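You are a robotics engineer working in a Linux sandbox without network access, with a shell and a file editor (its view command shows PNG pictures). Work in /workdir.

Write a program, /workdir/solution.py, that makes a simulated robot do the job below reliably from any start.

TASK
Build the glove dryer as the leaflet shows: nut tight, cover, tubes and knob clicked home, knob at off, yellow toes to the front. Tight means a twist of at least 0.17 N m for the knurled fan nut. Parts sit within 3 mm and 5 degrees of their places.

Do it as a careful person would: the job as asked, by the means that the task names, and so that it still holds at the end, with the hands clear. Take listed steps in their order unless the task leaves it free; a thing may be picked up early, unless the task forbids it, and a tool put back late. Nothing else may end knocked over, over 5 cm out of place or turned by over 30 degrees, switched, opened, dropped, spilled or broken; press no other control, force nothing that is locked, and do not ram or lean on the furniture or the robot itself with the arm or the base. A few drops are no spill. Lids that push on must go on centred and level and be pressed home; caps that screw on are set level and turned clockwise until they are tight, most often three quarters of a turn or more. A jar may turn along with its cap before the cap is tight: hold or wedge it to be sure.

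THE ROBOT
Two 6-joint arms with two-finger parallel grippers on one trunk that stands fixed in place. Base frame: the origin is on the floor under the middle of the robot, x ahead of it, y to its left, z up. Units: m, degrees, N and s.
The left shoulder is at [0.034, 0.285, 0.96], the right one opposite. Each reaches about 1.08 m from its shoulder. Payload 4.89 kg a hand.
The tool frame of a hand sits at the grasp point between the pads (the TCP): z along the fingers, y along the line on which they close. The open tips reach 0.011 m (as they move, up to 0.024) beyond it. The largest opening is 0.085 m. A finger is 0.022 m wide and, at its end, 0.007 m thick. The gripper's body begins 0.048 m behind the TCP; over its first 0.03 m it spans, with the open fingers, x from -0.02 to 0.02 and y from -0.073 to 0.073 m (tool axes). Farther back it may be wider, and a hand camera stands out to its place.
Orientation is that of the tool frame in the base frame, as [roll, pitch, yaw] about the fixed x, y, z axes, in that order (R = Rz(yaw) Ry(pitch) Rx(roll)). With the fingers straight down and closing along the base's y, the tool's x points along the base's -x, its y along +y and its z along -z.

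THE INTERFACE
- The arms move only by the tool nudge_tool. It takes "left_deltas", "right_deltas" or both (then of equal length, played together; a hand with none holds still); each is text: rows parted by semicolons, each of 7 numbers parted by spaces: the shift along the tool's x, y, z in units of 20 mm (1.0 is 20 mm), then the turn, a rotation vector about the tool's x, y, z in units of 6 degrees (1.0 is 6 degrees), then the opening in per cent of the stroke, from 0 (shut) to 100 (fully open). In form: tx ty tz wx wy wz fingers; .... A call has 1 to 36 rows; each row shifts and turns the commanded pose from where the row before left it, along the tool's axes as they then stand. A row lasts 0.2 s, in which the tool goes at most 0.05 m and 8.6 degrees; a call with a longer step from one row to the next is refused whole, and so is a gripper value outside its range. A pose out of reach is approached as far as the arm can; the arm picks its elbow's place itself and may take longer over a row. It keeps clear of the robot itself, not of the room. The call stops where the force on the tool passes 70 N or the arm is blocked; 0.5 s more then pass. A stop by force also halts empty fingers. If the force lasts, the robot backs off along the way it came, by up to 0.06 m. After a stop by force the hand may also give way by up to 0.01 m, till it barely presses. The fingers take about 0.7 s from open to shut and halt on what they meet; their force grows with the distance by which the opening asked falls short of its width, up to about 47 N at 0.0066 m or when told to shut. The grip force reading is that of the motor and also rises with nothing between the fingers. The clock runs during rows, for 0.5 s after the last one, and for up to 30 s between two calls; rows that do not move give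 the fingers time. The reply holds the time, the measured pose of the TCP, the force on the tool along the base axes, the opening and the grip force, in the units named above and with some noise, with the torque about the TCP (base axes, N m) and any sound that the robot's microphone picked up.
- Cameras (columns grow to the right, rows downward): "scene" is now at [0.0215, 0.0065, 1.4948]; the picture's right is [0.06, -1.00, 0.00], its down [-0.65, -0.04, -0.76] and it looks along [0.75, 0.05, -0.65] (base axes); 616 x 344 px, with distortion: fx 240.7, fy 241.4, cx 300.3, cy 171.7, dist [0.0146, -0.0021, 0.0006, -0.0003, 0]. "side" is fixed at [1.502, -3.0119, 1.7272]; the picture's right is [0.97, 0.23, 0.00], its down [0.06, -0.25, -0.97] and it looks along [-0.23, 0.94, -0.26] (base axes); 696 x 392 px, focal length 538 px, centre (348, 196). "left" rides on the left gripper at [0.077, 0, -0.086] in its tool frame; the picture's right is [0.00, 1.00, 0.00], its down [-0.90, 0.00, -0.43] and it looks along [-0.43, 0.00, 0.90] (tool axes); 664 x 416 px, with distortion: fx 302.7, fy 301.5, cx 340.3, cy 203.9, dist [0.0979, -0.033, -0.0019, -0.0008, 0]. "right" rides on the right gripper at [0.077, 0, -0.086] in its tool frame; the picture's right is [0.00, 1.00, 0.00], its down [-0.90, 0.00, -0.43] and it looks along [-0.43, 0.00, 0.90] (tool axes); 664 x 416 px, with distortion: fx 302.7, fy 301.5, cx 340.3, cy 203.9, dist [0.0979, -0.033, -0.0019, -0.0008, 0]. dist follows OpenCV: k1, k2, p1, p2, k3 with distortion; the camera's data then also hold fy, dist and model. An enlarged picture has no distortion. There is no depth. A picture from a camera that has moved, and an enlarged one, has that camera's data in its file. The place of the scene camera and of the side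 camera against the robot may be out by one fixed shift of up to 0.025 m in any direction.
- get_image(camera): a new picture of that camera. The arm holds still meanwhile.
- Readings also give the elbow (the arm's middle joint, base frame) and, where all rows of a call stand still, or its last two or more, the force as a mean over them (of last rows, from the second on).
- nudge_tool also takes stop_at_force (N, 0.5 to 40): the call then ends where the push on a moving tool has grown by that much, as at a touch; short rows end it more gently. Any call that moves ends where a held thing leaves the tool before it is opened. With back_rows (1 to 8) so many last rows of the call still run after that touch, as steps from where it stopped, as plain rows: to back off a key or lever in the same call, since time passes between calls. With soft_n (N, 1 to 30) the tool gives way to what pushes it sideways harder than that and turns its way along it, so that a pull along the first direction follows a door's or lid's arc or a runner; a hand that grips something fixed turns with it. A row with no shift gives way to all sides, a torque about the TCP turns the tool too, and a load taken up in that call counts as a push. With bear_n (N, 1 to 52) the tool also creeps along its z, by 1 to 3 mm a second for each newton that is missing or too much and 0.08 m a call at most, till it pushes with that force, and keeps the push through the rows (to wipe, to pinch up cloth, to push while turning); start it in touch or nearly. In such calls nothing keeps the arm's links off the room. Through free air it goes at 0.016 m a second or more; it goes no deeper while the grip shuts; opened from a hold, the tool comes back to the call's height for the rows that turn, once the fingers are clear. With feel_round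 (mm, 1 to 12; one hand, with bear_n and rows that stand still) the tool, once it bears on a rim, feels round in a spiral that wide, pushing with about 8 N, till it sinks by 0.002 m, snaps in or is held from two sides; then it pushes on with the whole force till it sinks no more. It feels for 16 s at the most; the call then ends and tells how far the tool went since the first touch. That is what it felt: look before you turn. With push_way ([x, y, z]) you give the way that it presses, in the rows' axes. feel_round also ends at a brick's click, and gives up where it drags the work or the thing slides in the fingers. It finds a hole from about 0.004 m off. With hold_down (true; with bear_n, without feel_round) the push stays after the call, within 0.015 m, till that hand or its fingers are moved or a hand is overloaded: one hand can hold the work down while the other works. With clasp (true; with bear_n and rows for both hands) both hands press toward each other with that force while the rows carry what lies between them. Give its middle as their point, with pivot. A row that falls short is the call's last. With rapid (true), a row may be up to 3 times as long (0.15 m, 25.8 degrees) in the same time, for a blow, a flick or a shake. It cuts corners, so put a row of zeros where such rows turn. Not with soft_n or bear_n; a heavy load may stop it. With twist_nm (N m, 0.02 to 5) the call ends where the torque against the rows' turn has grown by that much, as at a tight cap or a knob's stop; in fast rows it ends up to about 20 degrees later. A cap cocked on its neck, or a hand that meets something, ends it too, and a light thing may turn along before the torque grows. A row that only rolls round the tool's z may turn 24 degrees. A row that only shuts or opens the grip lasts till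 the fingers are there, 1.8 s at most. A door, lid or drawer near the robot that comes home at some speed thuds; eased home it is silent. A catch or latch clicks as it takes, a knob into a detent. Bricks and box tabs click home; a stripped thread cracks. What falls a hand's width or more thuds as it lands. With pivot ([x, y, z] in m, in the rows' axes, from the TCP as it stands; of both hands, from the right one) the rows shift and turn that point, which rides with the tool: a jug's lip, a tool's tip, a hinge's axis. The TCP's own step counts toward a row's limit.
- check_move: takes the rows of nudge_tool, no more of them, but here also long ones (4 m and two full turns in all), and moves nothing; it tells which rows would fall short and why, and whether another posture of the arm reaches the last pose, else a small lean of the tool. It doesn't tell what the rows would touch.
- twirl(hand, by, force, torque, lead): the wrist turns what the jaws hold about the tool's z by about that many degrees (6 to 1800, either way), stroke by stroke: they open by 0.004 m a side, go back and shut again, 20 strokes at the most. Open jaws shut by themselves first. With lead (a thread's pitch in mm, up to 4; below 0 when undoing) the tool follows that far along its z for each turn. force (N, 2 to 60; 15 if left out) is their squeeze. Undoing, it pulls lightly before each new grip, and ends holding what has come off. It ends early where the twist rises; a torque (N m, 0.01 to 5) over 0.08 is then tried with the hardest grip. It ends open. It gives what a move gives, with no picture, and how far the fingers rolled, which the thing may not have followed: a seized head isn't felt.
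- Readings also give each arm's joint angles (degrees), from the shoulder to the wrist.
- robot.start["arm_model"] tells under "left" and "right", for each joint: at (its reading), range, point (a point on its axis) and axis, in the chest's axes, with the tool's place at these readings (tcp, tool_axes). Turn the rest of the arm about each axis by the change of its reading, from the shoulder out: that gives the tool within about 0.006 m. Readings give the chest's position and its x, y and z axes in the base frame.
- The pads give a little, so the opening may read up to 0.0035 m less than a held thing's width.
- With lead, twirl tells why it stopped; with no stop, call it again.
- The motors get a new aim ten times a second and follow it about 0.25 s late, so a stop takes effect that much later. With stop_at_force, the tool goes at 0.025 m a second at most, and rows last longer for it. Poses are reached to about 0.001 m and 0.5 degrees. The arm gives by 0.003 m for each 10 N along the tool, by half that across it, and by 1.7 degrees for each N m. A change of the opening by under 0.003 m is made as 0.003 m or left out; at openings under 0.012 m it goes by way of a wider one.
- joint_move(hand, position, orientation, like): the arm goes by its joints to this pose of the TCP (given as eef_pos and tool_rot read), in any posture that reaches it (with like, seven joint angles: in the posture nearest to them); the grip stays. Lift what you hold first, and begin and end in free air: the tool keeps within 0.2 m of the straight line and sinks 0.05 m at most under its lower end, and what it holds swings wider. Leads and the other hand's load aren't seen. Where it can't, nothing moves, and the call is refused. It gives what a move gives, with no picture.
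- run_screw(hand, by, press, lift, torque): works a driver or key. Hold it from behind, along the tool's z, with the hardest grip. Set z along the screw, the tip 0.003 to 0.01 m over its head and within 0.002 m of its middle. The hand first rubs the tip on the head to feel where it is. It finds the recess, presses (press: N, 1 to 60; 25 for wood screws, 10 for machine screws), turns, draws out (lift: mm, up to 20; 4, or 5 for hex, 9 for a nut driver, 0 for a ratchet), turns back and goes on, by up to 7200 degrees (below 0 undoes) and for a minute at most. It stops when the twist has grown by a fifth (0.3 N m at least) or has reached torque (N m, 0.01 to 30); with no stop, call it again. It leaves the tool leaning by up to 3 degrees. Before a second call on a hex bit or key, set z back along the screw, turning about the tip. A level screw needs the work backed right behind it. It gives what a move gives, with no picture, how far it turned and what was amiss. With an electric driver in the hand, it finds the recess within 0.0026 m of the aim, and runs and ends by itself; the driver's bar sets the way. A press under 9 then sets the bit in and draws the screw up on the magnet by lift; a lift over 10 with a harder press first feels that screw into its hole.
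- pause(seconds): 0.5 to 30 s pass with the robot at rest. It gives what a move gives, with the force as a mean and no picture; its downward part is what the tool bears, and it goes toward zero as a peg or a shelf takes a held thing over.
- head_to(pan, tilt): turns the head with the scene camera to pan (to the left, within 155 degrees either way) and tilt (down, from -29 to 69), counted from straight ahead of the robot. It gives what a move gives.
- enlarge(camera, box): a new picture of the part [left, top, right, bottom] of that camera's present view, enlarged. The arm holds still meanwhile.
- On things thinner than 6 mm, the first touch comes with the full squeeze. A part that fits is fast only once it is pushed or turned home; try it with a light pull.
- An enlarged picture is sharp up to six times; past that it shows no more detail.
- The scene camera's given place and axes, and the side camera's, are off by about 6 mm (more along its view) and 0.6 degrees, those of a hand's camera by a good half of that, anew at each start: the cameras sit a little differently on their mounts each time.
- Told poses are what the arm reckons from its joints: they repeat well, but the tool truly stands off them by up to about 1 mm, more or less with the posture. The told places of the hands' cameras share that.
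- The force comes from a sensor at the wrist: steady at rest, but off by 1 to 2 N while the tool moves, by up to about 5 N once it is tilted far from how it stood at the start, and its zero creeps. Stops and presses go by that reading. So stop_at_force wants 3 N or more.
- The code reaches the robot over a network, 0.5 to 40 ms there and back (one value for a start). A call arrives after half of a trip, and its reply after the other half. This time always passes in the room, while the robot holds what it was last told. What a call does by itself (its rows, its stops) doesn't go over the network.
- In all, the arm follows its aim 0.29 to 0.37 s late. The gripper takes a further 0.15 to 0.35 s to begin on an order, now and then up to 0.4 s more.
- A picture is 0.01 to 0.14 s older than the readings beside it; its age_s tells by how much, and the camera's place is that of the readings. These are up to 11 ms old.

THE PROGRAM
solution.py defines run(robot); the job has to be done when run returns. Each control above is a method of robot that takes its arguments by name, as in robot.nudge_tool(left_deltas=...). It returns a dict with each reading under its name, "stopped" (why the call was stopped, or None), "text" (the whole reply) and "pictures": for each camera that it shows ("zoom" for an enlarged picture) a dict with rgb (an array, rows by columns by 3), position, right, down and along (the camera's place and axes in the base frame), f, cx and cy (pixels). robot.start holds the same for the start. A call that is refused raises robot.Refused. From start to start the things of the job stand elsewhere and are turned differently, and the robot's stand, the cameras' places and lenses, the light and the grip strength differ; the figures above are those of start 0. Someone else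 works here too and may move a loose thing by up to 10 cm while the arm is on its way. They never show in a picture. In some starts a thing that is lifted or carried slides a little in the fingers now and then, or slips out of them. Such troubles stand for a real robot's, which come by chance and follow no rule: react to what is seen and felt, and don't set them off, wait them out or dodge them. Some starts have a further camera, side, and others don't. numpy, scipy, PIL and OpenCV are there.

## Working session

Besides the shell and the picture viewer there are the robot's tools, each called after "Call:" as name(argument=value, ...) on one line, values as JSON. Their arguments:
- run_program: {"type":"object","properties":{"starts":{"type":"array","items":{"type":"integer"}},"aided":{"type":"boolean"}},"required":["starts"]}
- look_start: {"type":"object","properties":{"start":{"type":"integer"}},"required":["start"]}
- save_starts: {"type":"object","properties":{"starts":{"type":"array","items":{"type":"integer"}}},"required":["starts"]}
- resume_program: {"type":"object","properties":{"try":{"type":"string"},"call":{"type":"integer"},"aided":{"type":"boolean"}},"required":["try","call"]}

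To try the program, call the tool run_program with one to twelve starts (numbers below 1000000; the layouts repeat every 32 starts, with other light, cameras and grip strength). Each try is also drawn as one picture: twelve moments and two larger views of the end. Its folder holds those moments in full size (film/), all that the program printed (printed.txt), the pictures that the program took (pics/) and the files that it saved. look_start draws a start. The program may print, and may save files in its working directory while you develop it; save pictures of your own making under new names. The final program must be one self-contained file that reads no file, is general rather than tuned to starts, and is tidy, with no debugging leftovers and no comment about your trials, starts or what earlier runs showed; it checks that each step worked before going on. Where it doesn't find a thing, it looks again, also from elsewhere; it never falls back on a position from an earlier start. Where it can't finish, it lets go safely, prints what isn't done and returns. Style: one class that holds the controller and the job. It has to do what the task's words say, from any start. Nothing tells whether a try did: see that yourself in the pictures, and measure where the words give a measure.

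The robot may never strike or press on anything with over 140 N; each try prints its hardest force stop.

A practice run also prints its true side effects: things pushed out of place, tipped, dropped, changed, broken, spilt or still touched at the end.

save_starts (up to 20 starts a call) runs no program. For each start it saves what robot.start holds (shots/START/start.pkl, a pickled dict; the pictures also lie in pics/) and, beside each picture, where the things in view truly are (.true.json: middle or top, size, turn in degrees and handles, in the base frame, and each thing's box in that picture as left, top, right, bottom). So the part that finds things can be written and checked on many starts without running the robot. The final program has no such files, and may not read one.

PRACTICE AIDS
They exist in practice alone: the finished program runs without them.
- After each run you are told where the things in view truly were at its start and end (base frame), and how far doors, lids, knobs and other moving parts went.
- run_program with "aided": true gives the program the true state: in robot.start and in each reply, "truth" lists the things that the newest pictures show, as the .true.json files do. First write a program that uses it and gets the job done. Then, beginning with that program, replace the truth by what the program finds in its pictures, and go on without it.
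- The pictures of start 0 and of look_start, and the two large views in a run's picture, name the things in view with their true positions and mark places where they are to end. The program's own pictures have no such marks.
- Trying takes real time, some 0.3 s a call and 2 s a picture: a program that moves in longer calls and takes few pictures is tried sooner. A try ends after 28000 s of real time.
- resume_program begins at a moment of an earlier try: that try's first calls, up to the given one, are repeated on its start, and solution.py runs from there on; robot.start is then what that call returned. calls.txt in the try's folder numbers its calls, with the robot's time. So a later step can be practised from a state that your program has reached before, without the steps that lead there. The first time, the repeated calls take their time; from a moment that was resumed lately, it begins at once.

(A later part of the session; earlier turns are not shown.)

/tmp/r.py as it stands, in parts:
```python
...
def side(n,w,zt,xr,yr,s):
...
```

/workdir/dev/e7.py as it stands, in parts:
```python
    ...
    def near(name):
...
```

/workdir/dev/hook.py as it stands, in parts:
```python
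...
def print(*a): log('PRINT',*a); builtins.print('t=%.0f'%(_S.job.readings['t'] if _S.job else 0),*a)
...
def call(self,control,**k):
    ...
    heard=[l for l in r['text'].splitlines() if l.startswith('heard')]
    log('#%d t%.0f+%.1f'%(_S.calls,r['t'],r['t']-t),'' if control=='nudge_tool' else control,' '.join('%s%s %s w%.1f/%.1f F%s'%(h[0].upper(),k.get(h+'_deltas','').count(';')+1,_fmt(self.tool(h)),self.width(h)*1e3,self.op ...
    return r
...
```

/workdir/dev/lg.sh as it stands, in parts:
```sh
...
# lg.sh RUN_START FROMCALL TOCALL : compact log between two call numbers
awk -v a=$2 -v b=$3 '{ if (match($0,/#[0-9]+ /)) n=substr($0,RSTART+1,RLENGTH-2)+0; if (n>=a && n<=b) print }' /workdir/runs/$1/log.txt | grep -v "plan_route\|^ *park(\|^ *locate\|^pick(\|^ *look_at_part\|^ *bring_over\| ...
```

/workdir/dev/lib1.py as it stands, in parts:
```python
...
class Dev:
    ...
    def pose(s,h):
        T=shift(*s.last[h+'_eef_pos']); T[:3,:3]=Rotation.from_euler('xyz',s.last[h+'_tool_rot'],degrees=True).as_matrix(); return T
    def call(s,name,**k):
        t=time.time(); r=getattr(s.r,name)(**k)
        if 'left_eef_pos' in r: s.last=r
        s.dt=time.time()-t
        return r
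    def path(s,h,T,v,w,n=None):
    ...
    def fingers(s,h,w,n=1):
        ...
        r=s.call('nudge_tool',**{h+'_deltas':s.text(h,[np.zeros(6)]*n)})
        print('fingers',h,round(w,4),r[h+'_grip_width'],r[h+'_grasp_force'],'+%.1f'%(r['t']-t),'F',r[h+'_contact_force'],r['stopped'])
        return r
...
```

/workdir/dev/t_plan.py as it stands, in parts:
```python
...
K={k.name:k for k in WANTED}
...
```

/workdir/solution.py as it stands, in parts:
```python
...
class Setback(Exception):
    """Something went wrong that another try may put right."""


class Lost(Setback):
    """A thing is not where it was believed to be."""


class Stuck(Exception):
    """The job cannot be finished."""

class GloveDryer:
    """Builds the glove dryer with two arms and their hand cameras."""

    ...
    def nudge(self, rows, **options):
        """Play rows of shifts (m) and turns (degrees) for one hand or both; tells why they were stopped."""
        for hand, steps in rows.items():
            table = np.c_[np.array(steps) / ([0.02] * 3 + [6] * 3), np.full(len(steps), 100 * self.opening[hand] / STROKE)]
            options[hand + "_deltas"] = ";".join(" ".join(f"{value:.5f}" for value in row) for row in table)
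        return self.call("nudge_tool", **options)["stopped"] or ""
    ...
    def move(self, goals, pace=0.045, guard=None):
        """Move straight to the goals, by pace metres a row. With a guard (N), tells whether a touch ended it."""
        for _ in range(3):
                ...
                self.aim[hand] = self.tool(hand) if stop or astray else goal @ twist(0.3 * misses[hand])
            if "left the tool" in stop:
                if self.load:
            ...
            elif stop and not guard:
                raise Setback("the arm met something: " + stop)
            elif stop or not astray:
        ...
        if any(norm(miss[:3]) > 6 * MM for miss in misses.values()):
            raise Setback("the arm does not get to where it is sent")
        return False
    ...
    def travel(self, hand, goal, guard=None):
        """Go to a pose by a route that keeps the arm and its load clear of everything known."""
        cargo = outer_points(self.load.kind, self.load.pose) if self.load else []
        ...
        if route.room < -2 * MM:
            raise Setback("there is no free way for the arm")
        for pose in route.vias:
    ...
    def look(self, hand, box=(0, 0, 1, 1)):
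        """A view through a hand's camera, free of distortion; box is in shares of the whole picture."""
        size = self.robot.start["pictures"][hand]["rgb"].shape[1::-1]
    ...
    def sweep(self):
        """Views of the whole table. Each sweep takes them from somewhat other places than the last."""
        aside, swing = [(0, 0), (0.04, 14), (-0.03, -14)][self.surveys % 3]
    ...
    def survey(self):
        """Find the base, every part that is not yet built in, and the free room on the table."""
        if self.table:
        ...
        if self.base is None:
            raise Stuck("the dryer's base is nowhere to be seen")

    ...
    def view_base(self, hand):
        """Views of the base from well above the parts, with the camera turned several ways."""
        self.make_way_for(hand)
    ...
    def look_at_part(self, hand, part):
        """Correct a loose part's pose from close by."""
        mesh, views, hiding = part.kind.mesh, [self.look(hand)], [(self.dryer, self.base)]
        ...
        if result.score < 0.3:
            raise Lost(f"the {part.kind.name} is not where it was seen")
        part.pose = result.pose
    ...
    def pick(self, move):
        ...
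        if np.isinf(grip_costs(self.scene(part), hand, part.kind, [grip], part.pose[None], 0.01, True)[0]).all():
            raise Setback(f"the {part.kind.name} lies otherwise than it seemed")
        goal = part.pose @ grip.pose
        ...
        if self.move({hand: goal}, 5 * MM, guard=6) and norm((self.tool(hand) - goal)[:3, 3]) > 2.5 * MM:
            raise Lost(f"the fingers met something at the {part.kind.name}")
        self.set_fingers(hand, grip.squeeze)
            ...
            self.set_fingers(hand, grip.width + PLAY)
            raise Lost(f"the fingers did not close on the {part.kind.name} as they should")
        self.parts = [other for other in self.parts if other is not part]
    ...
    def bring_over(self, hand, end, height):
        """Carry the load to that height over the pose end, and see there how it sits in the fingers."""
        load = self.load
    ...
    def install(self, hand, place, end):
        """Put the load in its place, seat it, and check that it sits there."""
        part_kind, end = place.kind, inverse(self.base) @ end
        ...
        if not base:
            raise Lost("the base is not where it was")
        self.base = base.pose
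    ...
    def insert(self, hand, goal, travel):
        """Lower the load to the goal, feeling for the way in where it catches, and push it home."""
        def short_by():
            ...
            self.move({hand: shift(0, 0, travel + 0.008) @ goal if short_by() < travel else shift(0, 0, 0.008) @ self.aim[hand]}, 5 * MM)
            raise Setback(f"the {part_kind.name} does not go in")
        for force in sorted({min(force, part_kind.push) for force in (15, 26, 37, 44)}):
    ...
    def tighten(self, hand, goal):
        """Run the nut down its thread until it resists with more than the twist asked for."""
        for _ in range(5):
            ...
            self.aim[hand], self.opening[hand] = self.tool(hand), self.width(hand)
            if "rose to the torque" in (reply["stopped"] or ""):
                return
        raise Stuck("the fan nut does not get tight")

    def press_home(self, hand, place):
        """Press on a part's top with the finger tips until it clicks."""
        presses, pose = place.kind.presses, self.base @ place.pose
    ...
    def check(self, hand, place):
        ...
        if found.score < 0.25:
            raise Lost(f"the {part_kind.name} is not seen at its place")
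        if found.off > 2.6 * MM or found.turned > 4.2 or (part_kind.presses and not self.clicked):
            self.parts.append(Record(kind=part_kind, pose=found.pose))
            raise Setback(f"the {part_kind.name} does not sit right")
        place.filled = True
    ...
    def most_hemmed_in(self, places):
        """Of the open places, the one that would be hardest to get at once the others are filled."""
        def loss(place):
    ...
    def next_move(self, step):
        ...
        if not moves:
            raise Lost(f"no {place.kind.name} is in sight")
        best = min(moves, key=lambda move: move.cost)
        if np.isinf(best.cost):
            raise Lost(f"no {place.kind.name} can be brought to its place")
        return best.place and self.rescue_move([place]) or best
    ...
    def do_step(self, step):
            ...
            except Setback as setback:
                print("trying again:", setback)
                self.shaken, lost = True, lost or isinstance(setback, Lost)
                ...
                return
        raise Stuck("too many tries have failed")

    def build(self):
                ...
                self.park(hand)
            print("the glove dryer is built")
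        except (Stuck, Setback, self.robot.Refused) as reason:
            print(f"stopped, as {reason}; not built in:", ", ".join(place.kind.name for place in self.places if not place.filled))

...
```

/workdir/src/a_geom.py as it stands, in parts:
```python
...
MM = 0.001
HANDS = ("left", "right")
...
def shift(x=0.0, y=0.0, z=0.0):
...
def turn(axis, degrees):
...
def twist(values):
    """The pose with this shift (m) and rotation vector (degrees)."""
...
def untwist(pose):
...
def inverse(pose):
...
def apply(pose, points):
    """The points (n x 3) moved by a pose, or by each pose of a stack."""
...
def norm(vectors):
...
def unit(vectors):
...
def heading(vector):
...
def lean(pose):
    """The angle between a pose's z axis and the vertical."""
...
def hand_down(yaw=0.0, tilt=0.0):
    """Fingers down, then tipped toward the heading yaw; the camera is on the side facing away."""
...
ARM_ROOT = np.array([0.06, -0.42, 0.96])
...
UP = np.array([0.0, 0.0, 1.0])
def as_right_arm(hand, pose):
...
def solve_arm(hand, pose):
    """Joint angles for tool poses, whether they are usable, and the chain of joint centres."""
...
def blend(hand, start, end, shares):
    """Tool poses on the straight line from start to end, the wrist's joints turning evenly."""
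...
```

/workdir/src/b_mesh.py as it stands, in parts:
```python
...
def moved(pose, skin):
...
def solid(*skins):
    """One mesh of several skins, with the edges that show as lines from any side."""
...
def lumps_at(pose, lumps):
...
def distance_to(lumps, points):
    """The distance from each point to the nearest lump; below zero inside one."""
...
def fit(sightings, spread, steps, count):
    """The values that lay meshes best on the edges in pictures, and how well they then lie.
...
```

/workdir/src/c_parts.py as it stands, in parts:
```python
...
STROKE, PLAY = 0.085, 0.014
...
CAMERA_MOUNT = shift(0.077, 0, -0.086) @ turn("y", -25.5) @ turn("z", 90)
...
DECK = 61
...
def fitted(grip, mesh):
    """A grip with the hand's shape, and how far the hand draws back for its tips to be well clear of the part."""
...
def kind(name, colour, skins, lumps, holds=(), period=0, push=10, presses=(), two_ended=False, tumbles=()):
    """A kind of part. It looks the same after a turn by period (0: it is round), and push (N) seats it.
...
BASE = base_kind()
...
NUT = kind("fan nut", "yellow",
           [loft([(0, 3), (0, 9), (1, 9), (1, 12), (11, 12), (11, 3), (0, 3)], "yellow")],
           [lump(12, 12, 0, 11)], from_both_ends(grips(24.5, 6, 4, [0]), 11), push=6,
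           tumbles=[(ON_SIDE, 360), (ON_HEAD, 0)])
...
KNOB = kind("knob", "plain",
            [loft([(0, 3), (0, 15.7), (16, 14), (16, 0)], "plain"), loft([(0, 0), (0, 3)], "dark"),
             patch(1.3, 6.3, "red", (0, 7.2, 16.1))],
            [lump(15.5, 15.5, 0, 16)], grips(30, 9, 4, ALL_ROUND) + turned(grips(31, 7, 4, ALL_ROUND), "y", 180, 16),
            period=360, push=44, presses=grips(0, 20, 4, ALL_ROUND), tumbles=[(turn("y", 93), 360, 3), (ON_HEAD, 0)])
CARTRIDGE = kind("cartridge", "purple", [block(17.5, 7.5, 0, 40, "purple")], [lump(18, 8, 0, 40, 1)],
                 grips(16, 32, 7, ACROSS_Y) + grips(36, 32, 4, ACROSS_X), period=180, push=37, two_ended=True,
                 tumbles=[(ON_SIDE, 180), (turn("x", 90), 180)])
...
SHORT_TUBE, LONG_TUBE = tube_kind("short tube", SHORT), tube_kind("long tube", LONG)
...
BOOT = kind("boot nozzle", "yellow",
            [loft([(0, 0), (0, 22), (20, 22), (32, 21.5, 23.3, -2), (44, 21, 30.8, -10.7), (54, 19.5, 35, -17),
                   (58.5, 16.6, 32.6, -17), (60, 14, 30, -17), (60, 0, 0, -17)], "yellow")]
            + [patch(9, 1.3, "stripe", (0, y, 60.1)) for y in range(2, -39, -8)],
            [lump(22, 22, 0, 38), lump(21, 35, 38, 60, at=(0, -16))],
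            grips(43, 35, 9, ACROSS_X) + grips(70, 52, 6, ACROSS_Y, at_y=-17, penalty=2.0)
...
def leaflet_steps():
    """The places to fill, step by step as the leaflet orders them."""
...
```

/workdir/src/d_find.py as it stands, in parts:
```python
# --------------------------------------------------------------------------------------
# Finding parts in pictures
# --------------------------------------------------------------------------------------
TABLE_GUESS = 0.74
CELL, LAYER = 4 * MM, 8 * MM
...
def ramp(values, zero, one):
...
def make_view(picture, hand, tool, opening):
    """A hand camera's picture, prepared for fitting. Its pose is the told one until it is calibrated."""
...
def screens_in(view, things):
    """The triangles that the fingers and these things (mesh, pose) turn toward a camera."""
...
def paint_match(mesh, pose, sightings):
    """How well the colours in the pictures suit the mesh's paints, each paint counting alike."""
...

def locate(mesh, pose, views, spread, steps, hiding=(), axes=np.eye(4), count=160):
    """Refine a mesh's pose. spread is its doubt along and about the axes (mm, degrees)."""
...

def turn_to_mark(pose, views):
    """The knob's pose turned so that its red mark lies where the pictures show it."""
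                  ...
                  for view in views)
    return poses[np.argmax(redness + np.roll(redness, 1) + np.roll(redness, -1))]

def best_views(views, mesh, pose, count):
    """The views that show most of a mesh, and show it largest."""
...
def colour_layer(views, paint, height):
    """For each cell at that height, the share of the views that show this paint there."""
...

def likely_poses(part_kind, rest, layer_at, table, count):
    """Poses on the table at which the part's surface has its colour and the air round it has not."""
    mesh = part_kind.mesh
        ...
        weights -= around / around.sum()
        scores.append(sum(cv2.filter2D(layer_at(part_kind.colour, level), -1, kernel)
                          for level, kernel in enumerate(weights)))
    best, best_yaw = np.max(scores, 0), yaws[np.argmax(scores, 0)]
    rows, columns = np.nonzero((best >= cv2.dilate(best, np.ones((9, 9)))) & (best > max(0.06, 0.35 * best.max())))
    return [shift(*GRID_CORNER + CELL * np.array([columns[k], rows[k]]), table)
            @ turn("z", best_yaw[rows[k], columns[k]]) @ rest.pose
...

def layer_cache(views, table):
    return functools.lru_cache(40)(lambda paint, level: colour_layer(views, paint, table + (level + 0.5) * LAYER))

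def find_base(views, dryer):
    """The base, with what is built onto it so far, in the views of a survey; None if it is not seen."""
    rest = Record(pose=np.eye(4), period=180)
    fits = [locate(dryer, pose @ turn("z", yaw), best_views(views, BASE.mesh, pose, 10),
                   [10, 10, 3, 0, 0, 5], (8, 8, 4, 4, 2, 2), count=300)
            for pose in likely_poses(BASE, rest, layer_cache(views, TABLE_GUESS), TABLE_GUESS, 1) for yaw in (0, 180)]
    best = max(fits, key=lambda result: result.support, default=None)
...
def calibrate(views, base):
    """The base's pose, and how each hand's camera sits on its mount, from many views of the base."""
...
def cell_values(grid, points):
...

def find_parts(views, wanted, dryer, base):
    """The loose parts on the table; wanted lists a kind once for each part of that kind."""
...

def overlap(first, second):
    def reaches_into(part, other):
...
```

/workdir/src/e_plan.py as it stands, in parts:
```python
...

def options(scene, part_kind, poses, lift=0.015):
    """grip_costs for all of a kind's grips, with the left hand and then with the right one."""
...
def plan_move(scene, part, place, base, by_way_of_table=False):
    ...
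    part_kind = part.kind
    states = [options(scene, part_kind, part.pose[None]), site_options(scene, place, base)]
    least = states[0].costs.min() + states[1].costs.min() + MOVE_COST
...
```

```bash
cd /workdir && python3 - <<'E'
s=open('src/d_find.py').read()
def between(s,a,b,new):
    i=s.index(a); j=s.index(b,i+1); return s[:i]+new+s[j:]
s=between(s,'def locate(','def turn_to_mark','''def locate(mesh, pose, views, spread, steps, hiding=(), frame=None, count=160):
    """Refine a mesh's pose. spread is its doubt along and about the frame's axes (mm, degrees) and in size (%)."""
    centre = shift(*mesh.centre)
    frame = shift(*(pose @ centre)[:3, 3]) if frame is None else frame

    def pose_at(values):
        return frame @ twist(values) @ inverse(frame) @ pose

    def sighting(view):
        seen_from = inverse(view.pose)
        return Record(mesh=mesh, view=view, screens=screens_in(view, hiding), place=lambda values: (
            seen_from @ pose_at(values) @ centre @ np.diag([1 + values[6]] * 3 + [1]) @ inverse(centre)))

    sightings = [sighting(view) for view in views]
    result = fit(sightings, np.maximum(spread, 0.01) * [MM, MM, MM, 1, 1, 1, 0.01], steps, count)
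    result.pose = pose_at(result.values)
    result.match = paint_match(mesh, result.pose, sightings)
    result.score = result.support * (0.3 + 0.7 * result.match)
    return result


''')
s=s.replace('''    return poses[np.argmax(redness + np.roll(redness, 1) + np.roll(redness, -1))]''','''    return poses[np.argmax(redness + np.roll(redness, 1) + np.roll(redness, -1))] if redness.max() > 200 else pose''')
s=s.replace('''def likely_poses(part_kind, rest, layer_at, table, count):
    """Poses on the table at which the part's surface has its colour and the air round it has not."""''','''def likely_poses(part_kind, rest, top, count):
    """Poses on a level top at which the part's surface has its colour and the air round it has not."""''')
s=s.replace("cv2.filter2D(layer_at(part_kind.colour, level)","cv2.filter2D(top.layer(part_kind.colour, level)")
s=s.replace("best, best_yaw = np.max(scores, 0), yaws","best, best_yaw = np.max(scores, 0) * top.free, yaws")
s=s.replace("np.array([columns[k], rows[k]]), table)","np.array([columns[k], rows[k]]), top.height)")
s=between(s,'def layer_cache','def find_base','''def level_top(views, height, paint, free=True):
    """A level top of that paint, with the colours seen in the layers over it and the cells where a part may rest."""
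    layer = functools.lru_cache(40)(lambda colour, level: colour_layer(views, colour, height + (level + 0.5) * LAYER))
    return Record(height=height, layer=layer, free=free, bare=colour_layer(views, paint, height))


''')
s=s.replace('''    rest = Record(pose=np.eye(4), period=180)
    fits''','''    rest, table = Record(pose=np.eye(4), period=180), level_top(views, TABLE_GUESS, "wood")
    fits''').replace("[10, 10, 3, 0, 0, 5], (8","[10, 10, 3, 0, 0, 5, 0], (8").replace("likely_poses(BASE, rest, layer_cache(views, TABLE_GUESS), TABLE_GUESS, 1)","likely_poses(BASE, rest, table, 1)")
s=between(s,'def find_parts','def overlap','''def loose(part_kind, pose, wobble=0, lift=0.014):
    """A loose part. wobble is the doubt about its lean (degrees), lift how far it has to rise to be free."""
    return Record(kind=part_kind, pose=pose, wobble=wobble, lift=lift, score=0.0)


def doubt_about(part):
    """The spread for locating a loose part near where it is believed to be."""
    turns = part.kind.period or 10 < lean(part.pose) < 170
    return [3, 3, part.wobble / 2, part.wobble, part.wobble, 6 * bool(turns), 1.5]


def find_parts(views, places, dryer, known):
    """A loose part for each of these places. Those known are looked for where they were, the others anywhere.

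    Without known parts, only the ways in which parts are laid out on the table are tried.
    """
    found, missing = [], [place.kind for place in places]

    def accept(candidates):
        for part in sorted(candidates, key=lambda part: -part.score * (1.15 if part.kind is LONG_TUBE else 1)):
            index = next((k for k, other in enumerate(missing) if other is part.kind), None)
            if part.score > 0.25 and index is not None and not any(overlap(part, other) for other in found):
                found.append(part)
                del missing[index]

    accept(examine(part, views, dryer) for part in known)
    height = dryer.pose[2, 3]
    over_table, over_deck = (distance_to(dryer.lumps, grid_points(height + up * MM)) for up in (10, DECK + 10))
    tops = [level_top(views, height, "wood", over_table > 5 * MM)]
    if known and missing:
        tops.append(level_top(views, height + DECK * MM, "green", (over_table < 0) & (over_deck > 3 * MM)))
    guesses = []
    for part_kind in {entry.name: entry for entry in missing}.values():
        rests = part_kind.rests if known or part_kind in (SHORT_TUBE, LONG_TUBE) else part_kind.rests[:1]
        for top, rest in itertools.product(tops, rests):
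            for pose in likely_poses(part_kind, rest, top, 30):
                ground = cell_values(top.bare, fence(apply(pose, part_kind.mesh.corners)[:, :2], 12 * MM))
                trust = ramp(np.mean(ground > 0.2), 0.25, 0.65) if top is tops[0] else 0.9
                guesses.append((loose(part_kind, pose, rest.wobble), trust * (1 if rest is rests[0] else 0.95)))
        guesses += [(loose(part_kind, dryer.pose @ place.pose @ shift(0, 0, up), 4, place.travel + 0.012), 0.95)
                    for place in places if known and place.kind is part_kind for up in (0, place.travel)]
    accept(examine(part, views, dryer, trust) for part, trust in guesses
           if trust > 0.4 and not any(overlap(part, other) for other in found))
    return found


def examine(part, views, dryer, trust=1.0):
    """A part fitted to the views of a survey, near a pose at which it may rest."""
    part_kind, pose, mesh, hiding = part.kind, part.pose, part.kind.mesh, [(dryer.mesh, dryer.pose)]
    views, starts = best_views(views, mesh, pose, 6), [pose]
    if part_kind is BOOT and not 10 < lean(pose) < 170:
        starts = pose @ turn("z", np.arange(0, 360, 30))
    elif mesh.centre[2] > 35 * MM and 45 < lean(pose) < 135 and stands_out(part_kind, pose, views) > 0.5:
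        starts = pose @ shift(0, 0, np.arange(-24, 25, 12) * MM)
    spread = np.multiply(doubt_about(part), [1.3] * 6 + [0])
    result = max((locate(mesh, start, views, spread, (2, 2), hiding, count=80) for start in starts),
                 key=lambda result: result.score * stands_out(part_kind, result.pose, views))
    if result.match > 0.2:
        pose = turn_to_mark(result.pose, views) if part_kind is KNOB else result.pose
        result = locate(mesh, pose, views, doubt_about(part), (1, 1), hiding, count=80)
    found = loose(part_kind, result.pose, part.wobble, part.lift)
    found.score = result.score * trust * min(1.0, result.seen / 60) * ramp(stands_out(part_kind, result.pose, views), 0.2, 0.9)
    return found


def find_in_hand(part_kind, pose, view):
    """A held part, which may have slid down or swung round between the pads."""
    pinch = view.tool @ shift(0, 0, 0.015)
    across = unit(np.cross(pinch[:3, 1], UP))
    frame = pinch.copy()
    frame[:3, :3] = np.stack([across, np.cross(UP, across), UP], -1)
    yaw = 3 if part_kind is KNOB else 0.3

    def best_of(starts, spread):
        fits = [locate(part_kind.mesh, turn_to_mark(start, [view]) if part_kind is KNOB else start, [view],
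                       spread, (2, 2, 1, 1), frame=frame, count=200) for start in starts]
        return max(fits, key=lambda result: result.score)

    firm = best_of([pose], [1.2, 0.4, 0, 0.3, 0.3, yaw, 3])
    slides = shift(0, 0, -np.arange(0, min(0.04, 1.6 * part_kind.mesh.centre[2]), 0.006)) @ pose
    slid = best_of(slides, [0.7, 0.4, 3, 0.3, 2, yaw, 3])
    if slid.score < 0.4:
        swings = pinch @ turn("y", [-40, -30, -20, -10, 10, 20, 30, 40]) @ inverse(pinch)
        swung = best_of((swings[:, None] @ slides[::2]).reshape(-1, 4, 4), [3, 0.4, 3, 0.3, 4, yaw, 1])
        slid = max(slid, swung, key=lambda result: result.score)
    change = inverse(frame) @ slid.pose @ inverse(pose) @ frame
    return slid if (change[2, 3] < -3 * MM or lean(change) > 3.5) and slid.score > firm.score - 0.03 else firm


def find_at_place(place, dryer, views):
    """A part at its place on the dryer or above it, with how far it is off (m), leans and is turned (degrees)."""
    mesh, pose = place.kind.mesh, dryer.pose @ place.pose
    starts = pose @ shift(0, 0, np.arange(0, place.travel + 0.004, 0.006))
    if place.kind is KNOB:
        starts = [turn_to_mark(start, views) for start in starts]
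    spread = [0.8, 0.8, 3, 1, 1, 5 * bool(place.kind.period), 3]
    best = max((locate(mesh, start, views, spread, (2, 2, 1, 1), [(dryer.mesh, dryer.pose)], count=200) for start in starts),
               key=lambda result: result.score)
    miss = inverse(pose) @ best.pose
    best.off, best.leans, best.turned = norm(apply(miss, [mesh.centre])[0] - mesh.centre), lean(miss), heading(miss[:3, 0])
    return best


''')
open('src/d_find.py','w').write(s)
E
cat > src/f_job.py <<'E'


# --------------------------------------------------------------------------------------
# The controller and the job
# --------------------------------------------------------------------------------------

# Stations of the left hand (x, y, yaw, tilt) for looking over the table; the right one mirrors them.
SURVEY = [(0.50, 0.14, -15, 0), (0.66, 0.14, 20, 0), (0.78, 0.14, -20, 5), (0.83, 0.16, 0, 22),
          (0.83, 0.38, -20, 18), (0.74, 0.40, 20, 0), (0.62, 0.40, -25, 0), (0.48, 0.38, 15, 0)]
SURVEY_HEIGHT = 1.12
PARKED = shift(0.42, -0.45, SURVEY_HEIGHT) @ hand_down()
THREAD_START, NUT_TORQUE = 5.4 * MM, 0.26
SIDEWAYS_GIVE = 0.25 * MM


class Setback(Exception):
    """Something went wrong that another try may put right."""


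class Lost(Setback):
    """A thing is not where it was believed to be."""


class Stuck(Exception):
    """The job cannot be finished."""


class GloveDryer:
    """Builds the glove dryer with two arms and their hand cameras."""

    def __init__(self, robot):
        self.robot = robot
        self.readings = robot.start
        self.aim = {hand: self.tool(hand) for hand in HANDS}
        self.opening = {hand: STROKE for hand in HANDS}
        self.steps = leaflet_steps()
        self.places = [place for step in self.steps for place in step]
        self.mounts = self.base = self.table = self.load = None
        self.built = BASE.mesh
        self.parts = []
        self.sweeps = 0
        self.clicked = False

    # ----- What stands where -----------------------------------------------------------

    def open_places(self):
        return [place for place in self.places if not place.filled]

    def dryer(self, filled=()):
        """The base with what is built onto it; its lumps take further places as filled."""
        lumps = lumps_at(self.base, BASE.lumps)
        for place in [place for place in self.places if place.filled] + list(filled):
            lumps += lumps_at(self.base @ place.pose, place.kind.lumps)
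        return Record(pose=self.base, mesh=self.built, lumps=lumps)

    def scene(self, *without, filled=()):
        """What stands on the table, leaving out some loose parts and taking further places as filled."""
        lumps = self.dryer(filled).lumps
        for part in self.parts:
            if not any(part is other for other in without):
                lumps += lumps_at(part.pose, part.kind.lumps)
        return Record(table=self.table, lumps=lumps)

    def forget(self, part):
        self.parts = [other for other in self.parts if other is not part]

    def set_filled(self, place, filled):
        place.filled = filled
        self.built = solid(BASE.mesh.skin, *(moved(other.pose, other.kind.mesh.skin) for other in self.places if other.filled))

    # ----- The arms --------------------------------------------------------------------

    def call(self, control, **arguments):
        reply = getattr(self.robot, control)(**arguments)
        if "left_eef_pos" in reply:
            self.readings = reply
        self.clicked |= any(line.startswith("heard") and "snap" in line for line in reply["text"].splitlines())
        return reply

    def tool(self, hand):
        pose = shift(*self.readings[hand + "_eef_pos"])
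        pose[:3, :3] = Rotation.from_euler("xyz", self.readings[hand + "_tool_rot"], degrees=True).as_matrix()
        return pose

    def width(self, hand):
        return self.readings[hand + "_grip_width"]

    def force(self, hand):
        return np.array(self.readings[hand + "_contact_force"])

    def nudge(self, rows, **options):
        """Play rows of shifts (m) and turns (degrees) for one hand or both; tells why they were stopped."""
        for hand, steps in rows.items():
            table = np.c_[np.array(steps) / ([0.02] * 3 + [6] * 3), np.full(len(steps), 100 * self.opening[hand] / STROKE)]
            options[hand + "_deltas"] = ";".join(" ".join(f"{value:.5f}" for value in row) for row in table)
        return self.call("nudge_tool", **options)["stopped"] or ""

    def rows_to(self, goals, pace):
        count = max(1, int(max(norm((goal - self.aim[hand])[:3, 3]) for hand, goal in goals.items()) / pace))
        while True:
            paths = {hand: blend(hand, self.aim[hand], goal, np.linspace(0, 1, count + 1)) for hand, goal in goals.items()}
            rows = {hand: np.array([untwist(step) for step in inverse(path[:-1]) @ path[1:]]) for hand, path in paths.items()}
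            excess = max(max(norm(steps[:, :3]).max() / pace, norm(steps[:, 3:]).max() / 8.2) for steps in rows.values())
            if excess <= 1:
                return rows
            count = max(count + 1, int(count * excess))

    def move(self, goals, pace=0.045, guard=None):
        """Move straight to the goals, by pace metres a row. With a guard (N), tells whether a touch ended it."""
        for _ in range(4):
            rows, stop = self.rows_to(goals, pace), ""
            for first in range(0, len(next(iter(rows.values()))), 36):
                stop = stop or self.nudge({hand: steps[first:first + 36] for hand, steps in rows.items()},
                                          **({"stop_at_force": guard} if guard else {}))
            misses = {hand: untwist(inverse(goal) @ self.tool(hand)) for hand, goal in goals.items()}
            astray = any(norm(miss[:3]) > 2 * MM or norm(miss[3:]) > 1.5 for miss in misses.values())
            for hand, goal in goals.items():
                self.aim[hand] = self.tool(hand) if stop or astray else goal @ twist(0.3 * misses[hand])
            self.mind_load()
            if "left the tool" in stop:
                continue
            if stop and not guard:
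                raise Setback("the arm met something: " + stop)
            if stop or not astray or (guard and self.force(hand)[2] > guard / 2):
                return bool(stop) or astray
        if any(norm(miss[:3]) > 6 * MM for miss in misses.values()):
            raise Setback("the arm does not get to where it is sent")
        return False

    def mind_load(self):
        """Notice a load that has left the fingers."""
        load = self.load
        if load and self.width(load.hand) < max(load.width - 0.008, load.grip.squeeze + 0.3 * (load.width - load.grip.squeeze)):
            self.load = None
            raise Lost(f"the {load.kind.name} slipped out of the fingers")

    def set_fingers(self, hand, opening):
        self.opening[hand] = min(opening, STROKE)
        self.nudge({hand: np.zeros((1, 6))})

    def bear(self, hand, force, aside=(0, 0), rows=5, **options):
        """Press straight down with this force, wherever the tool points, shifting so far to the side."""
        to_tool, steps = self.tool(hand)[:3, :3].T, np.zeros((rows, 6))
        steps[0, :3] = to_tool @ [*aside, 0]
        self.nudge({hand: steps}, bear_n=force, push_way=(to_tool @ -UP).tolist(), **options)
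        self.aim[hand] = self.tool(hand)

    def press(self, hand, most, at_rest):
        """Press harder and harder, up to that force or a click, giving way to the side; then ease off."""
        for force in np.linspace(most, 0, 1 + int(np.ceil(most / 8)))[-2::-1]:
            if not self.clicked:
                self.bear(hand, float(force), np.clip(self.force(hand) - at_rest, -6, 6)[:2] * SIDEWAYS_GIVE)
        if most > 8:
            self.bear(hand, 3, rows=6)

    def travel(self, hand, goal, guard=None):
        """Go to a pose by a route that keeps the arm and its load clear of everything known."""
        cargo = outer_points(self.load.kind, self.load.pose) if self.load else []
        route = plan_route(self.scene(), hand, self.aim[hand], goal, self.opening[hand], cargo)
        if route.room < -2 * MM:
            raise Setback("there is no free way for the arm")
        for pose in route.vias:
            if not np.allclose(pose, self.aim[hand], atol=2 * MM) and not np.allclose(pose, goal):
                self.move({hand: pose})
        return self.move({hand: goal}, guard=guard)

    def park(self, hand):
        parked = as_right_arm(hand, PARKED)
        if norm((self.aim[hand] - parked)[:3, 3]) > 0.1:
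            self.travel(hand, parked)

    def make_way_for(self, hand):
        self.park(HANDS[1 - HANDS.index(hand)])

    # ----- Looking ---------------------------------------------------------------------

    def look(self, hand, box=(0, 0, 1, 1)):
        """A view through a hand's camera, free of distortion; box is in shares of the whole picture."""
        size = self.robot.start["pictures"][hand]["rgb"].shape[1::-1]
        reply = self.call("enlarge", camera=hand, box=np.rint(np.tile(size, 2) * box).astype(int).tolist())
        view = make_view(reply["pictures"]["zoom"], hand, self.tool(hand), self.width(hand))
        if self.mounts:
            view.pose = view.told @ self.mounts[hand]
        return view

    def sweep(self):
        """Views of the whole table. Each sweep takes them from somewhat other places than the last."""
        if self.table:
            for hand in HANDS:
                self.park(hand)
        aside, swing = [(0, 0), (0.04, 14), (-0.03, -14)][self.sweeps % 3]
        self.sweeps += 1
        self.opening, views = {hand: STROKE for hand in HANDS}, []
        for x, y, yaw, tilt in SURVEY:
            station = raised("left", shift(x, y + aside, SURVEY_HEIGHT) @ hand_down(yaw + swing, tilt), 0)
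            self.move({"left": station, "right": as_right_arm("left", station)})
            views += [self.look(hand, box) for hand in HANDS for box in ((0, 0, 0.6, 0.6), (0.4, 0, 1, 0.6))]
        return views

    def survey(self):
        """Find the base, every part that is not yet built in, and the free room on the table."""
        for _ in range(3):
            if self.take_stock(self.sweep()):
                return
        if self.base is None:
            raise Stuck("the dryer's base is nowhere to be seen")

    def take_stock(self, views):
        """Tells whether these views show everything that is needed."""
        if not self.refit_base(views):
            base = find_base(views, self.built)
            if not base:
                return False
            self.base = base.pose
        if not self.mounts:
            self.table = map_table(views, self.base[2, 3], self.dryer().lumps)
            close_views = [view for hand in HANDS for view in self.view_base(hand)]
            self.base, self.mounts = calibrate(close_views + best_views(views, BASE.mesh, self.base, 8), self.base)
            for view in views:
                view.pose = view.told @ self.mounts[view.hand]
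        self.parts = find_parts(views, self.open_places(), self.dryer(), self.parts)
        self.table = map_table(views, self.base[2, 3], self.scene().lumps)
        return len(self.parts) == len(self.open_places())

    def view_base(self, hand):
        """Views of the base from well above the parts, with the camera turned several ways."""
        self.make_way_for(hand)
        middle = self.base[:3, 3] + [0, 0, 0.07]
        ahead = heading(middle - as_right_arm(hand, shift(*ARM_ROOT))[:3, 3])
        views = []
        for swing, steepest, roll in ((0, 10, -60), (-30, 30, 0), (25, 48, 20), (0, 10, 70)):
            for tilt in range(steepest, 70, 5):
                camera = shift(*middle) @ hand_down(ahead + swing, tilt) @ turn("z", 90 + roll) @ shift(0, 0, -0.33)
                pose = camera @ turn("x", -14) @ inverse(CAMERA_MOUNT)
                if (pose[2, 3] > self.base[2, 3] + 0.21 and solve_arm(hand, pose)[1]
                        and not plan_route(self.scene(), hand, self.aim[hand], pose, STROKE, []).vias):
                    self.move({hand: pose})
                    views.append(self.look(hand, (0.22, 0.02, 0.81, 0.61)))
                    break
        return views

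    def refit_base(self, views, hiding=()):
        """Correct the base's pose; tells whether the views show it near where it was believed to be."""
        if self.base is None:
            return False
        views = best_views(views, BASE.mesh, self.base, 8) if len(views) > 1 else views
        for spread, steps in (([2, 2, 0, 0, 0, 0.5, 0], (2, 1, 1)), ([15, 15, 0, 0, 0, 4, 0], (8, 8, 4, 4, 2, 1))):
            result = locate(self.built, self.base, views, spread, steps, hiding, count=500)
            if result.support > 0.33 and result.seen > 30:
                self.base = result.pose
                return True
        return False

    def look_at_part(self, hand, part):
        """Correct a loose part's pose from close by."""
        views = [self.look(hand)]
        pose = turn_to_mark(part.pose, views) if part.kind is KNOB else part.pose
        result = locate(part.kind.mesh, pose, views, doubt_about(part), (2, 2, 1, 1), [(self.built, self.base)], count=200)
        if result.score < 0.3:
            raise Lost(f"the {part.kind.name} is not where it was seen")
        part.pose = result.pose

    # ----- Handling one part -------------------------------------------------------------

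    def pick(self, move):
        hand, grip, part = move.hand, move.grip, move.part
        self.make_way_for(hand)
        part.pose = move.start
        self.opening[hand] = min(grip.width + PLAY, STROKE)
        self.travel(hand, part.pose @ grip.pose @ shift(0, 0, -grip.back))
        self.look_at_part(hand, part)
        goal = part.pose @ grip.pose
        if (norm(untwist(inverse(self.aim[hand]) @ goal)[3:]) > 20
                or np.isinf(tool_costs(self.scene(part), hand, goal[None], [grip], part.lift)[0])):
            raise Setback(f"the {part.kind.name} lies otherwise than it seemed")
        self.move({hand: goal @ shift(0, 0, 0.012 - grip.back)})
        if self.move({hand: goal}, 5 * MM, guard=6) and norm((self.tool(hand) - goal)[:3, 3]) > 2.5 * MM:
            raise Lost(f"the fingers met something at the {part.kind.name}")
        self.set_fingers(hand, grip.squeeze)
        if not -5 * MM < self.width(hand) - grip.width < 3 * MM:
            self.set_fingers(hand, grip.width + PLAY)
            raise Lost(f"the fingers did not close on the {part.kind.name} as they should")
        self.forget(part)
        miss = (inverse(self.tool(hand)) @ goal)[:3, 3]
        self.load = Record(kind=part.kind, hand=hand, grip=grip, width=self.width(hand),
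                           pose=shift(miss[0], 0, miss[2]) @ inverse(grip.pose))
        self.move({hand: raised(hand, goal, goal[2, 3] + part.lift)}, 7 * MM)

    def bring_over(self, end, height):
        """Carry the load to that height over the pose end, and see there how it sits in the fingers."""
        load = self.load
        goal = end @ inverse(load.pose)
        self.travel(load.hand, raised(load.hand, goal, goal[2, 3] + height))
        view = self.look(load.hand)
        result = find_in_hand(load.kind, view.tool @ load.pose, view)
        if result.score > 0.2:
            load.pose = inverse(view.tool) @ result.pose
        return view

    def tool_for(self, ends, lift):
        """The tool's pose that puts the load, as it now sits in the fingers, at one of these poses or a like one."""
        load = self.load
        grip = fitted(Record(pose=inverse(load.pose), width=load.grip.width), load.kind.mesh)
        for as_it_is in (True, False)[len(ends) > 1:]:
            costs, spins = grip_costs(self.scene(), load.hand, load.kind, [grip], ends, lift, as_it_is)
            if np.isfinite(costs).any():
                return ends[np.argmin(costs)] @ load.kind.spins[spins[np.argmin(costs), 0]] @ grip.pose
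        raise Setback(f"the {load.kind.name} sits awkwardly in the fingers")

    def let_go(self):
        """Open the fingers and draw back. Returns the pose at which the load is left."""
        load, hand, self.load = self.load, self.load.hand, None
        pose = self.tool(hand) @ load.pose
        self.set_fingers(hand, load.grip.width + PLAY)
        self.aim[hand] = self.tool(hand)
        self.move({hand: self.aim[hand] @ shift(0, 0, -load.grip.back)}, 0.012)
        return pose

    def set_down(self, end):
        """Put the load on the table, to take it anew from there."""
        hand, part_kind = self.load.hand, self.load.kind
        self.bring_over(end, 0.045)
        goal = self.tool_for(end[None], 0.008)
        end = goal @ self.load.pose
        self.travel(hand, shift(0, 0, 0.008) @ goal, guard=6)
        self.move({hand: shift(0, 0, -0.003) @ goal}, 1.2 * MM, guard=3.5)
        end[:2, 3] = self.let_go()[:2, 3]
        self.parts.append(loose(part_kind, end, 0 if part_kind.two_ended or lean(end) < 1 else 6))

    def install(self, place, end):
        """Put the load in its place, seat it, and check that it sits there."""
        hand, part_kind, on_base = self.load.hand, place.kind, inverse(self.base) @ end
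        for _ in range(3):
            view = self.bring_over(self.base @ on_base, place.travel + 0.035)
            if not self.refit_base([view], [(part_kind.mesh, view.tool @ self.load.pose)]):
                raise Lost("the base is not where it was")
            goal = self.tool_for((self.base @ on_base)[None], place.travel + 0.004)
            on_base = inverse(self.base) @ goal @ self.load.pose
            if self.insert(place, goal):
                break
            self.move({hand: raised(hand, self.aim[hand], goal[2, 3] + place.travel + 0.02)}, 6 * MM)
        else:
            raise Setback(f"the {part_kind.name} does not go in")
        self.let_go()
        self.set_filled(place, True)
        if part_kind.presses and not self.clicked:
            self.press_home(hand, place)
        self.check(hand, place)

    def insert(self, place, goal):
        """Lower the load to the goal, feeling for the way in where it catches, and push it home."""
        hand, part_kind = self.load.hand, place.kind
        rests_at = THREAD_START if part_kind is NUT else 0
        in_by = place.travel - 3 * MM if part_kind is CARTRIDGE else rests_at + (3.2 if part_kind is NUT else 5) * MM

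        def short_by():
            return self.tool(hand)[2, 3] - goal[2, 3]

        if self.travel(hand, shift(0, 0, place.travel + 0.004) @ goal, guard=6):
            return False
        at_rest, self.clicked = self.force(hand), False
        self.move({hand: shift(0, 0, rests_at - 2 * MM) @ goal}, 1.6 * MM, guard=4)
        for _ in range(2):
            if short_by() > in_by:
                self.bear(hand, 10, rows=3, feel_round=4)
        if short_by() > in_by:
            return False
        self.press(hand, part_kind.push, at_rest)
        if part_kind is NUT:
            self.tighten(hand, short_by)
        return True

    def tighten(self, hand, short_by):
        """Run the nut down its thread until it resists with more than the twist asked for."""
        for _ in range(5):
            reply = self.call("twirl", hand=hand, by=900, force=20, torque=NUT_TORQUE, lead=1.0)
            self.aim[hand], self.opening[hand] = self.tool(hand), self.width(hand)
            if "rose to the torque" in (reply["stopped"] or "") and short_by() < 3 * MM:
                return
        raise Stuck("the fan nut does not get tight")

    def press_home(self, hand, place):
        """Press on a part's top with the finger tips until it clicks."""
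        presses, pose = place.kind.presses, self.base @ place.pose
        place.filled = False
        costs, spins = grip_costs(self.scene(), hand, place.kind, presses, pose[None], 0.015)
        place.filled = True
        best = np.argmin(costs[0])
        if np.isfinite(costs[0, best]):
            goal = pose @ place.kind.spins[spins[0, best]] @ presses[best].pose
            self.set_fingers(hand, presses[best].width)
            self.travel(hand, shift(0, 0, 0.014) @ goal)
            at_rest = self.force(hand)
            self.move({hand: shift(0, 0, -4 * MM) @ goal}, 2 * MM, guard=4)
            self.press(hand, 51, at_rest)
            self.move({hand: shift(0, 0, 0.01) @ self.aim[hand]}, 4 * MM)
            self.opening[hand] = 0.05
            self.move({hand: self.aim[hand] @ shift(0, 0, -0.04)}, 0.012)

    def check(self, hand, place):
        """A place stays filled if its part is seen to sit there; else the part counts as loose again."""
        part_kind, views = place.kind, [self.look(hand)]
        self.set_filled(place, False)
        self.refit_base(views, [(part_kind.mesh, self.base @ place.pose)])
        found = find_at_place(place, self.dryer(), views)
        if found.score < 0.25:
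            raise Lost(f"the {part_kind.name} is not seen at its place")
        if found.off > 4.5 * MM or found.leans > 6 or abs(found.turned) > 3.5 or (part_kind.presses and not self.clicked):
            self.parts.append(loose(part_kind, found.pose, 2, place.travel + 0.012))
            raise Setback(f"the {part_kind.name} does not sit right")
        self.set_filled(place, True)

    # ----- The job -----------------------------------------------------------------------

    def most_hemmed_in(self, places):
        """Of the open places, the one that would be hardest to get at once the others are filled."""
        def loss(place):
            now, later = (site_options(self.scene(filled=filled), place, self.base).costs.min()
                          for filled in ([], [other for other in places if other is not place]))
            return min(later, 50) - 0.9 * min(now, 50)

        return max(places, key=loss) if len(places) > 1 else places[0]

    def move_aside(self, part):
        place = next(place for place in self.open_places() if place.kind is part.kind)
        return plan_move(self.scene(part), part, place, self.base, by_way_of_table=True)

    def rescue_move(self, move):
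        """A move that fetches a part which would be hard to reach after that move, or None."""
        for part in self.parts:
            if part is not move.part and norm((part.pose - self.base)[:2, 3]) < 0.35:
                now, later = (options(self.scene(part, move.part, filled=filled), part.kind, part.pose[None]).costs.min()
                              for filled in ([], [move.place]))
                if later > now + 4:
                    rescue = self.move_aside(part)
                    if np.isfinite(rescue.cost):
                        return rescue
        return None

    def clearing_move(self, part):
        """A move that takes away a neighbour which keeps the hands from this part, or None."""
        for other in sorted(self.parts, key=lambda other: norm((other.pose - part.pose)[:2, 3]))[1:6]:
            if np.isfinite(options(self.scene(part, other), part.kind, part.pose[None]).costs.min()):
                move = self.move_aside(other)
                if np.isfinite(move.cost):
                    return move
        return None

    def next_move(self, step):
        place = self.most_hemmed_in([place for place in step if not place.filled])
        parts = [part for part in self.parts if part.kind is place.kind]
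        if not parts:
            raise Lost(f"no {place.kind.name} is in sight")
        best = min((plan_move(self.scene(part), part, place, self.base) for part in parts), key=lambda move: move.cost)
        if np.isfinite(best.cost):
            return best.place and self.rescue_move(best) or best
        for part in parts:
            move = self.clearing_move(part)
            if move:
                return move
        raise Lost(f"no {place.kind.name} can be brought to its place")

    def carry_out(self, move):
        self.pick(move)
        if move.place:
            self.install(move.place, move.end)
        else:
            self.set_down(move.end)

    def free_hands(self):
        """After a setback: put the load on the table, or draw an empty hand back from what it is near."""
        if self.load:
            part_kind = self.load.kind
            ends = np.concatenate([resting_places(self.scene(), part_kind, rest, 6) for rest in part_kind.rests])
            self.set_down(self.tool_for(ends, 0.015) @ self.load.pose)
        for hand in HANDS:
            if self.aim[hand][2, 3] < SURVEY_HEIGHT - 0.06:
                self.move({hand: raised(hand, self.aim[hand] @ shift(0, 0, -0.05), 0)}, 0.012)

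    def do_step(self, step):
        setback, setbacks = None, 0
        for _ in range(12 + 4 * len(step)):
            try:
                if setback:
                    self.free_hands()
                if isinstance(setback, Lost):
                    self.survey()
                setback = None
                self.carry_out(self.next_move(step))
            except Setback as trouble:
                print("trying again:", trouble)
                setback, setbacks = setback if isinstance(setback, Lost) else trouble, setbacks + 1
            if all(place.filled for place in step):
                return
            if setbacks > 5 + len(step):
                break
        raise Stuck("too many tries have failed")

    def build(self):
        try:
            self.survey()
            for step in self.steps:
                self.do_step(step)
            for hand in HANDS:
                self.park(hand)
            print("the glove dryer is built")
        except (Stuck, Setback, self.robot.Refused) as reason:
            print(f"stopped, as {reason}; not built in:", ", ".join(place.kind.name for place in self.open_places()))


def run(robot):
    GloveDryer(robot).build()
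E
sed -i 's/states = \[options(scene, part_kind, part.pose\[None\]), site/states = [options(scene, part_kind, part.pose[None], part.lift), site/; s/def options(scene, part_kind, poses, lift=0.015)/def options(scene, part_kind, poses, lift=0.014)/' src/e_plan.py
cat > dev/t_job.py <<'E'
exec(open('/workdir/dev/t_plan.py').read().rsplit("if __name__",1)[0])
def job(B,P,T,filled=()):
    j=GloveDryer.__new__(GloveDryer); j.steps=leaflet_steps(); j.places=[p for st in j.steps for p in st]; j.base=B; j.table=T; j.load=None; j.built=BASE.mesh
    j.parts=P
    for p,f in zip(j.places,filled): p.filled=f
    return j
def settle_on(B,k,p):
    p=p.copy(); p[2,3]+=B[2,3]-apply(p,k.mesh.corners)[:,2].min(); return loose(k,p)
def loadany(a):
    if '_' not in a:
        B,P,T=load(int(a)); return B,[settle_on(B,p.kind,p.pose) for p in P],T
    d=pickle.load(open(sorted(glob.glob('/workdir/runs/%s/v/state*.pkl'%a))[0],'rb')); return d['base'],[loose(K[n],p) for n,p in d['parts']],d['table']
def dry(s,B,P,T,routes=True,filled=(),only=None):
    j=job(B,P,T,filled)
    aim={h:as_right_arm(h,PARKED) for h in HANDS}; out=[]; t=time.process_time(); n=0
    for step in j.steps:
        for _ in range(16):
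            if all(p.filled for p in step): break
            try: m=j.next_move(step)
            except Setback as e:
                pl=j.most_hemmed_in([q for q in step if not q.filled]); c=[p for p in j.parts if p.kind is pl.kind]
                out.append('\n  FAIL %s site %.1f %s\n'%(pl.kind.name,site_options(j.scene(),pl,B).costs.min(),[(apply(p.pose,[p.kind.mesh.centre])[0,:2].round(2),round(heading(p.pose[:3,2 if 80<lean(p.pose)<100 else 0])),round(options(j.scene(p),p.kind,p.pose[None]).costs.min(),1)) for p in c])); pl.filled=True
                if c: j.forget(c[0])
                continue
            a,b=m.start@m.grip.pose,m.end@m.grip.pose; k=m.part.kind; back=shift(0,0,-m.grip.back); n+=1; rr=''
            sc=j.scene(m.part); ca=tool_costs(sc,m.hand,a[None],[m.grip],.014)[0]; cb=tool_costs(sc,m.hand,b[None],[m.grip],m.place.travel+.005 if m.place else .014)[0]
            if routes:
                r1=plan_route(j.scene(),m.hand,aim[m.hand],a@back,m.grip.width+PLAY,[]); cg=outer_points(k,inverse(m.grip.pose)); tr=m.place.travel if m.place else .004
                hv=raised(m.hand,b,b[2,3]+tr+.035); r2=plan_route(sc,m.hand,raised(m.hand,a,a[2,3]+.014),hv,m.grip.width,cg); r3=plan_route(sc,m.hand,hv,shift(0,0,tr+.004)@b,m.grip.width,cg)
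                r4=plan_route(j.scene(m.part,filled=[m.place] if m.place else []),m.hand,b@back,as_right_arm(m.hand,PARKED),m.grip.width+PLAY,[])
                rr=''.join(' R%d:%.0f/%.1f'%(i,r.room*1e3,r.cost) for i,r in enumerate((r1,r2,r3,r4)) if r.room<.002 or r.cost>2.2)
                aim={h:as_right_arm(h,PARKED) for h in HANDS}; aim[m.hand]=b@back
            if not m.place or rr or max(ca,cb)>3 or m.grip.penalty>0: out.append('%s%s w%.0f %s%.0f:%.0f>%.0f:%.0f%s'%(k.name[-3:] if k is NUT else k.name[:4],'' if m.place else '~' if lean(m.end)<1 or lean(m.end)>179 else '_',m.grip.width*1e3,m.hand[0].upper(),180-lean(a),ca,180-lean(b),cb,rr))
            j.forget(m.part)
            if m.place: m.place.filled=True
            else: j.parts.append(loose(k,m.end))
    print(s,'moves',n,'t %.0f'%(time.process_time()-t),', '.join(out),flush=True)
if __name__=='__main__':
    for s in sys.argv[1:]: dry(s,*loadany(s))
E
(python3 dev/t_job.py 128 129 130 132 133 > /tmp/o1 2>&1 &  python3 dev/t_job.py 135 142 146 147 157 > /tmp/o2 2>&1; wait); cat /tmp/o1 /tmp/o2
```

```text
128 moves 24 t 20 coll~ w48 L0:0>0:0, coll~ w48 L0:0>0:0, long~ w36 L40:1>50:2, shor~ w36 L0:0>0:0, glov~ w17 L10:0>10:0, boot~ w43 L0:0>0:0
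129 moves 19 t 15 glov w44 L40:1>40:1, boot~ w43 R0:0>0:0
130 moves 17 t 14 shor w36 R18:3>80:5, 
  FAIL long tube site 0.0 [(array([ 1.11, -0.26]), 127, np.float64(inf))]
, boot w70 R10:0>10:0
132 moves 21 t 15 coll~ w48 L0:0>0:0, long_ w36 L20:1>20:0, shor w36 L18:0>80:5, glov w54 L30:1>30:1, boot~ w43 L0:0>0:0
133 moves 21 t 15 fan w42 L30:4>30:1, coll~ w48 L20:0>20:0, long_ w36 R15:1>0:0, glov~ w17 L0:0>0:0
135 moves 21 t 15 coll~ w48 L0:0>0:0, long~ w36 L30:1>30:1, shor w36 L30:1>60:3, glov~ w17 L0:0>0:0, boot~ w70 L0:0>0:0, 
  FAIL boot nozzle site 0.1 [(array([ 1.07, -0.18]), 62, np.float64(inf))]

142 moves 36 t 79 knob~ w30 L0:0>0:0, knob~ w30 R0:0>0:0, knob~ w30 R0:0>0:0, knob~ w30 R0:0>0:0, knob~ w30 R0:0>0:0, knob~ w30 R0:0>0:0, knob~ w30 R0:0>0:0, knob~ w30 R0:0>0:0, knob~ w30 R0:0>0:0, knob~ w30 R0:0>0:0, knob~ w30 R0:0>0:0, knob~ w30 R0:0>0:0, knob~ w30 R0:0>0:0, knob~ w30 R0:0>0:0, knob~ w30 R0:0>0:0, knob~ w30 R0:0>0:0, coll~ w48 L10:0>10:0, shor_ w36 L0:0>0:0, glov w54 R30:1>30:2, glov w54 R20:0>20:0, boot~ w43 L0:0>0:0
146 moves 20 t 14 cart~ w16 R20:2>20:0, long~ w36 L40:1>50:2, shor w36 L42:2>50:2, glov w54 R10:0>10:0, boot~ w43 L0:0>0:0, 
  FAIL boot nozzle site 0.1 [(array([ 1.13, -0.3 ]), 1, np.float64(inf))]

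147 moves 21 t 15 long~ w36 L30:5>60:3, shor w36 L18:0>80:5, boot~ w43 R0:0>0:0, boot~ w43 L0:0>0:0
157 moves 22 t 17 coll~ w48 L0:0>0:0, coll~ w48 L10:0>10:0, shor w36 R52:2>40:1, long w36 R40:3>50:2, long_ w36 R15:1>0:0, glov w44 R40:1>40:2, boot w44 R40:1>40:1, boot~ w43 L0:3>0:0
```

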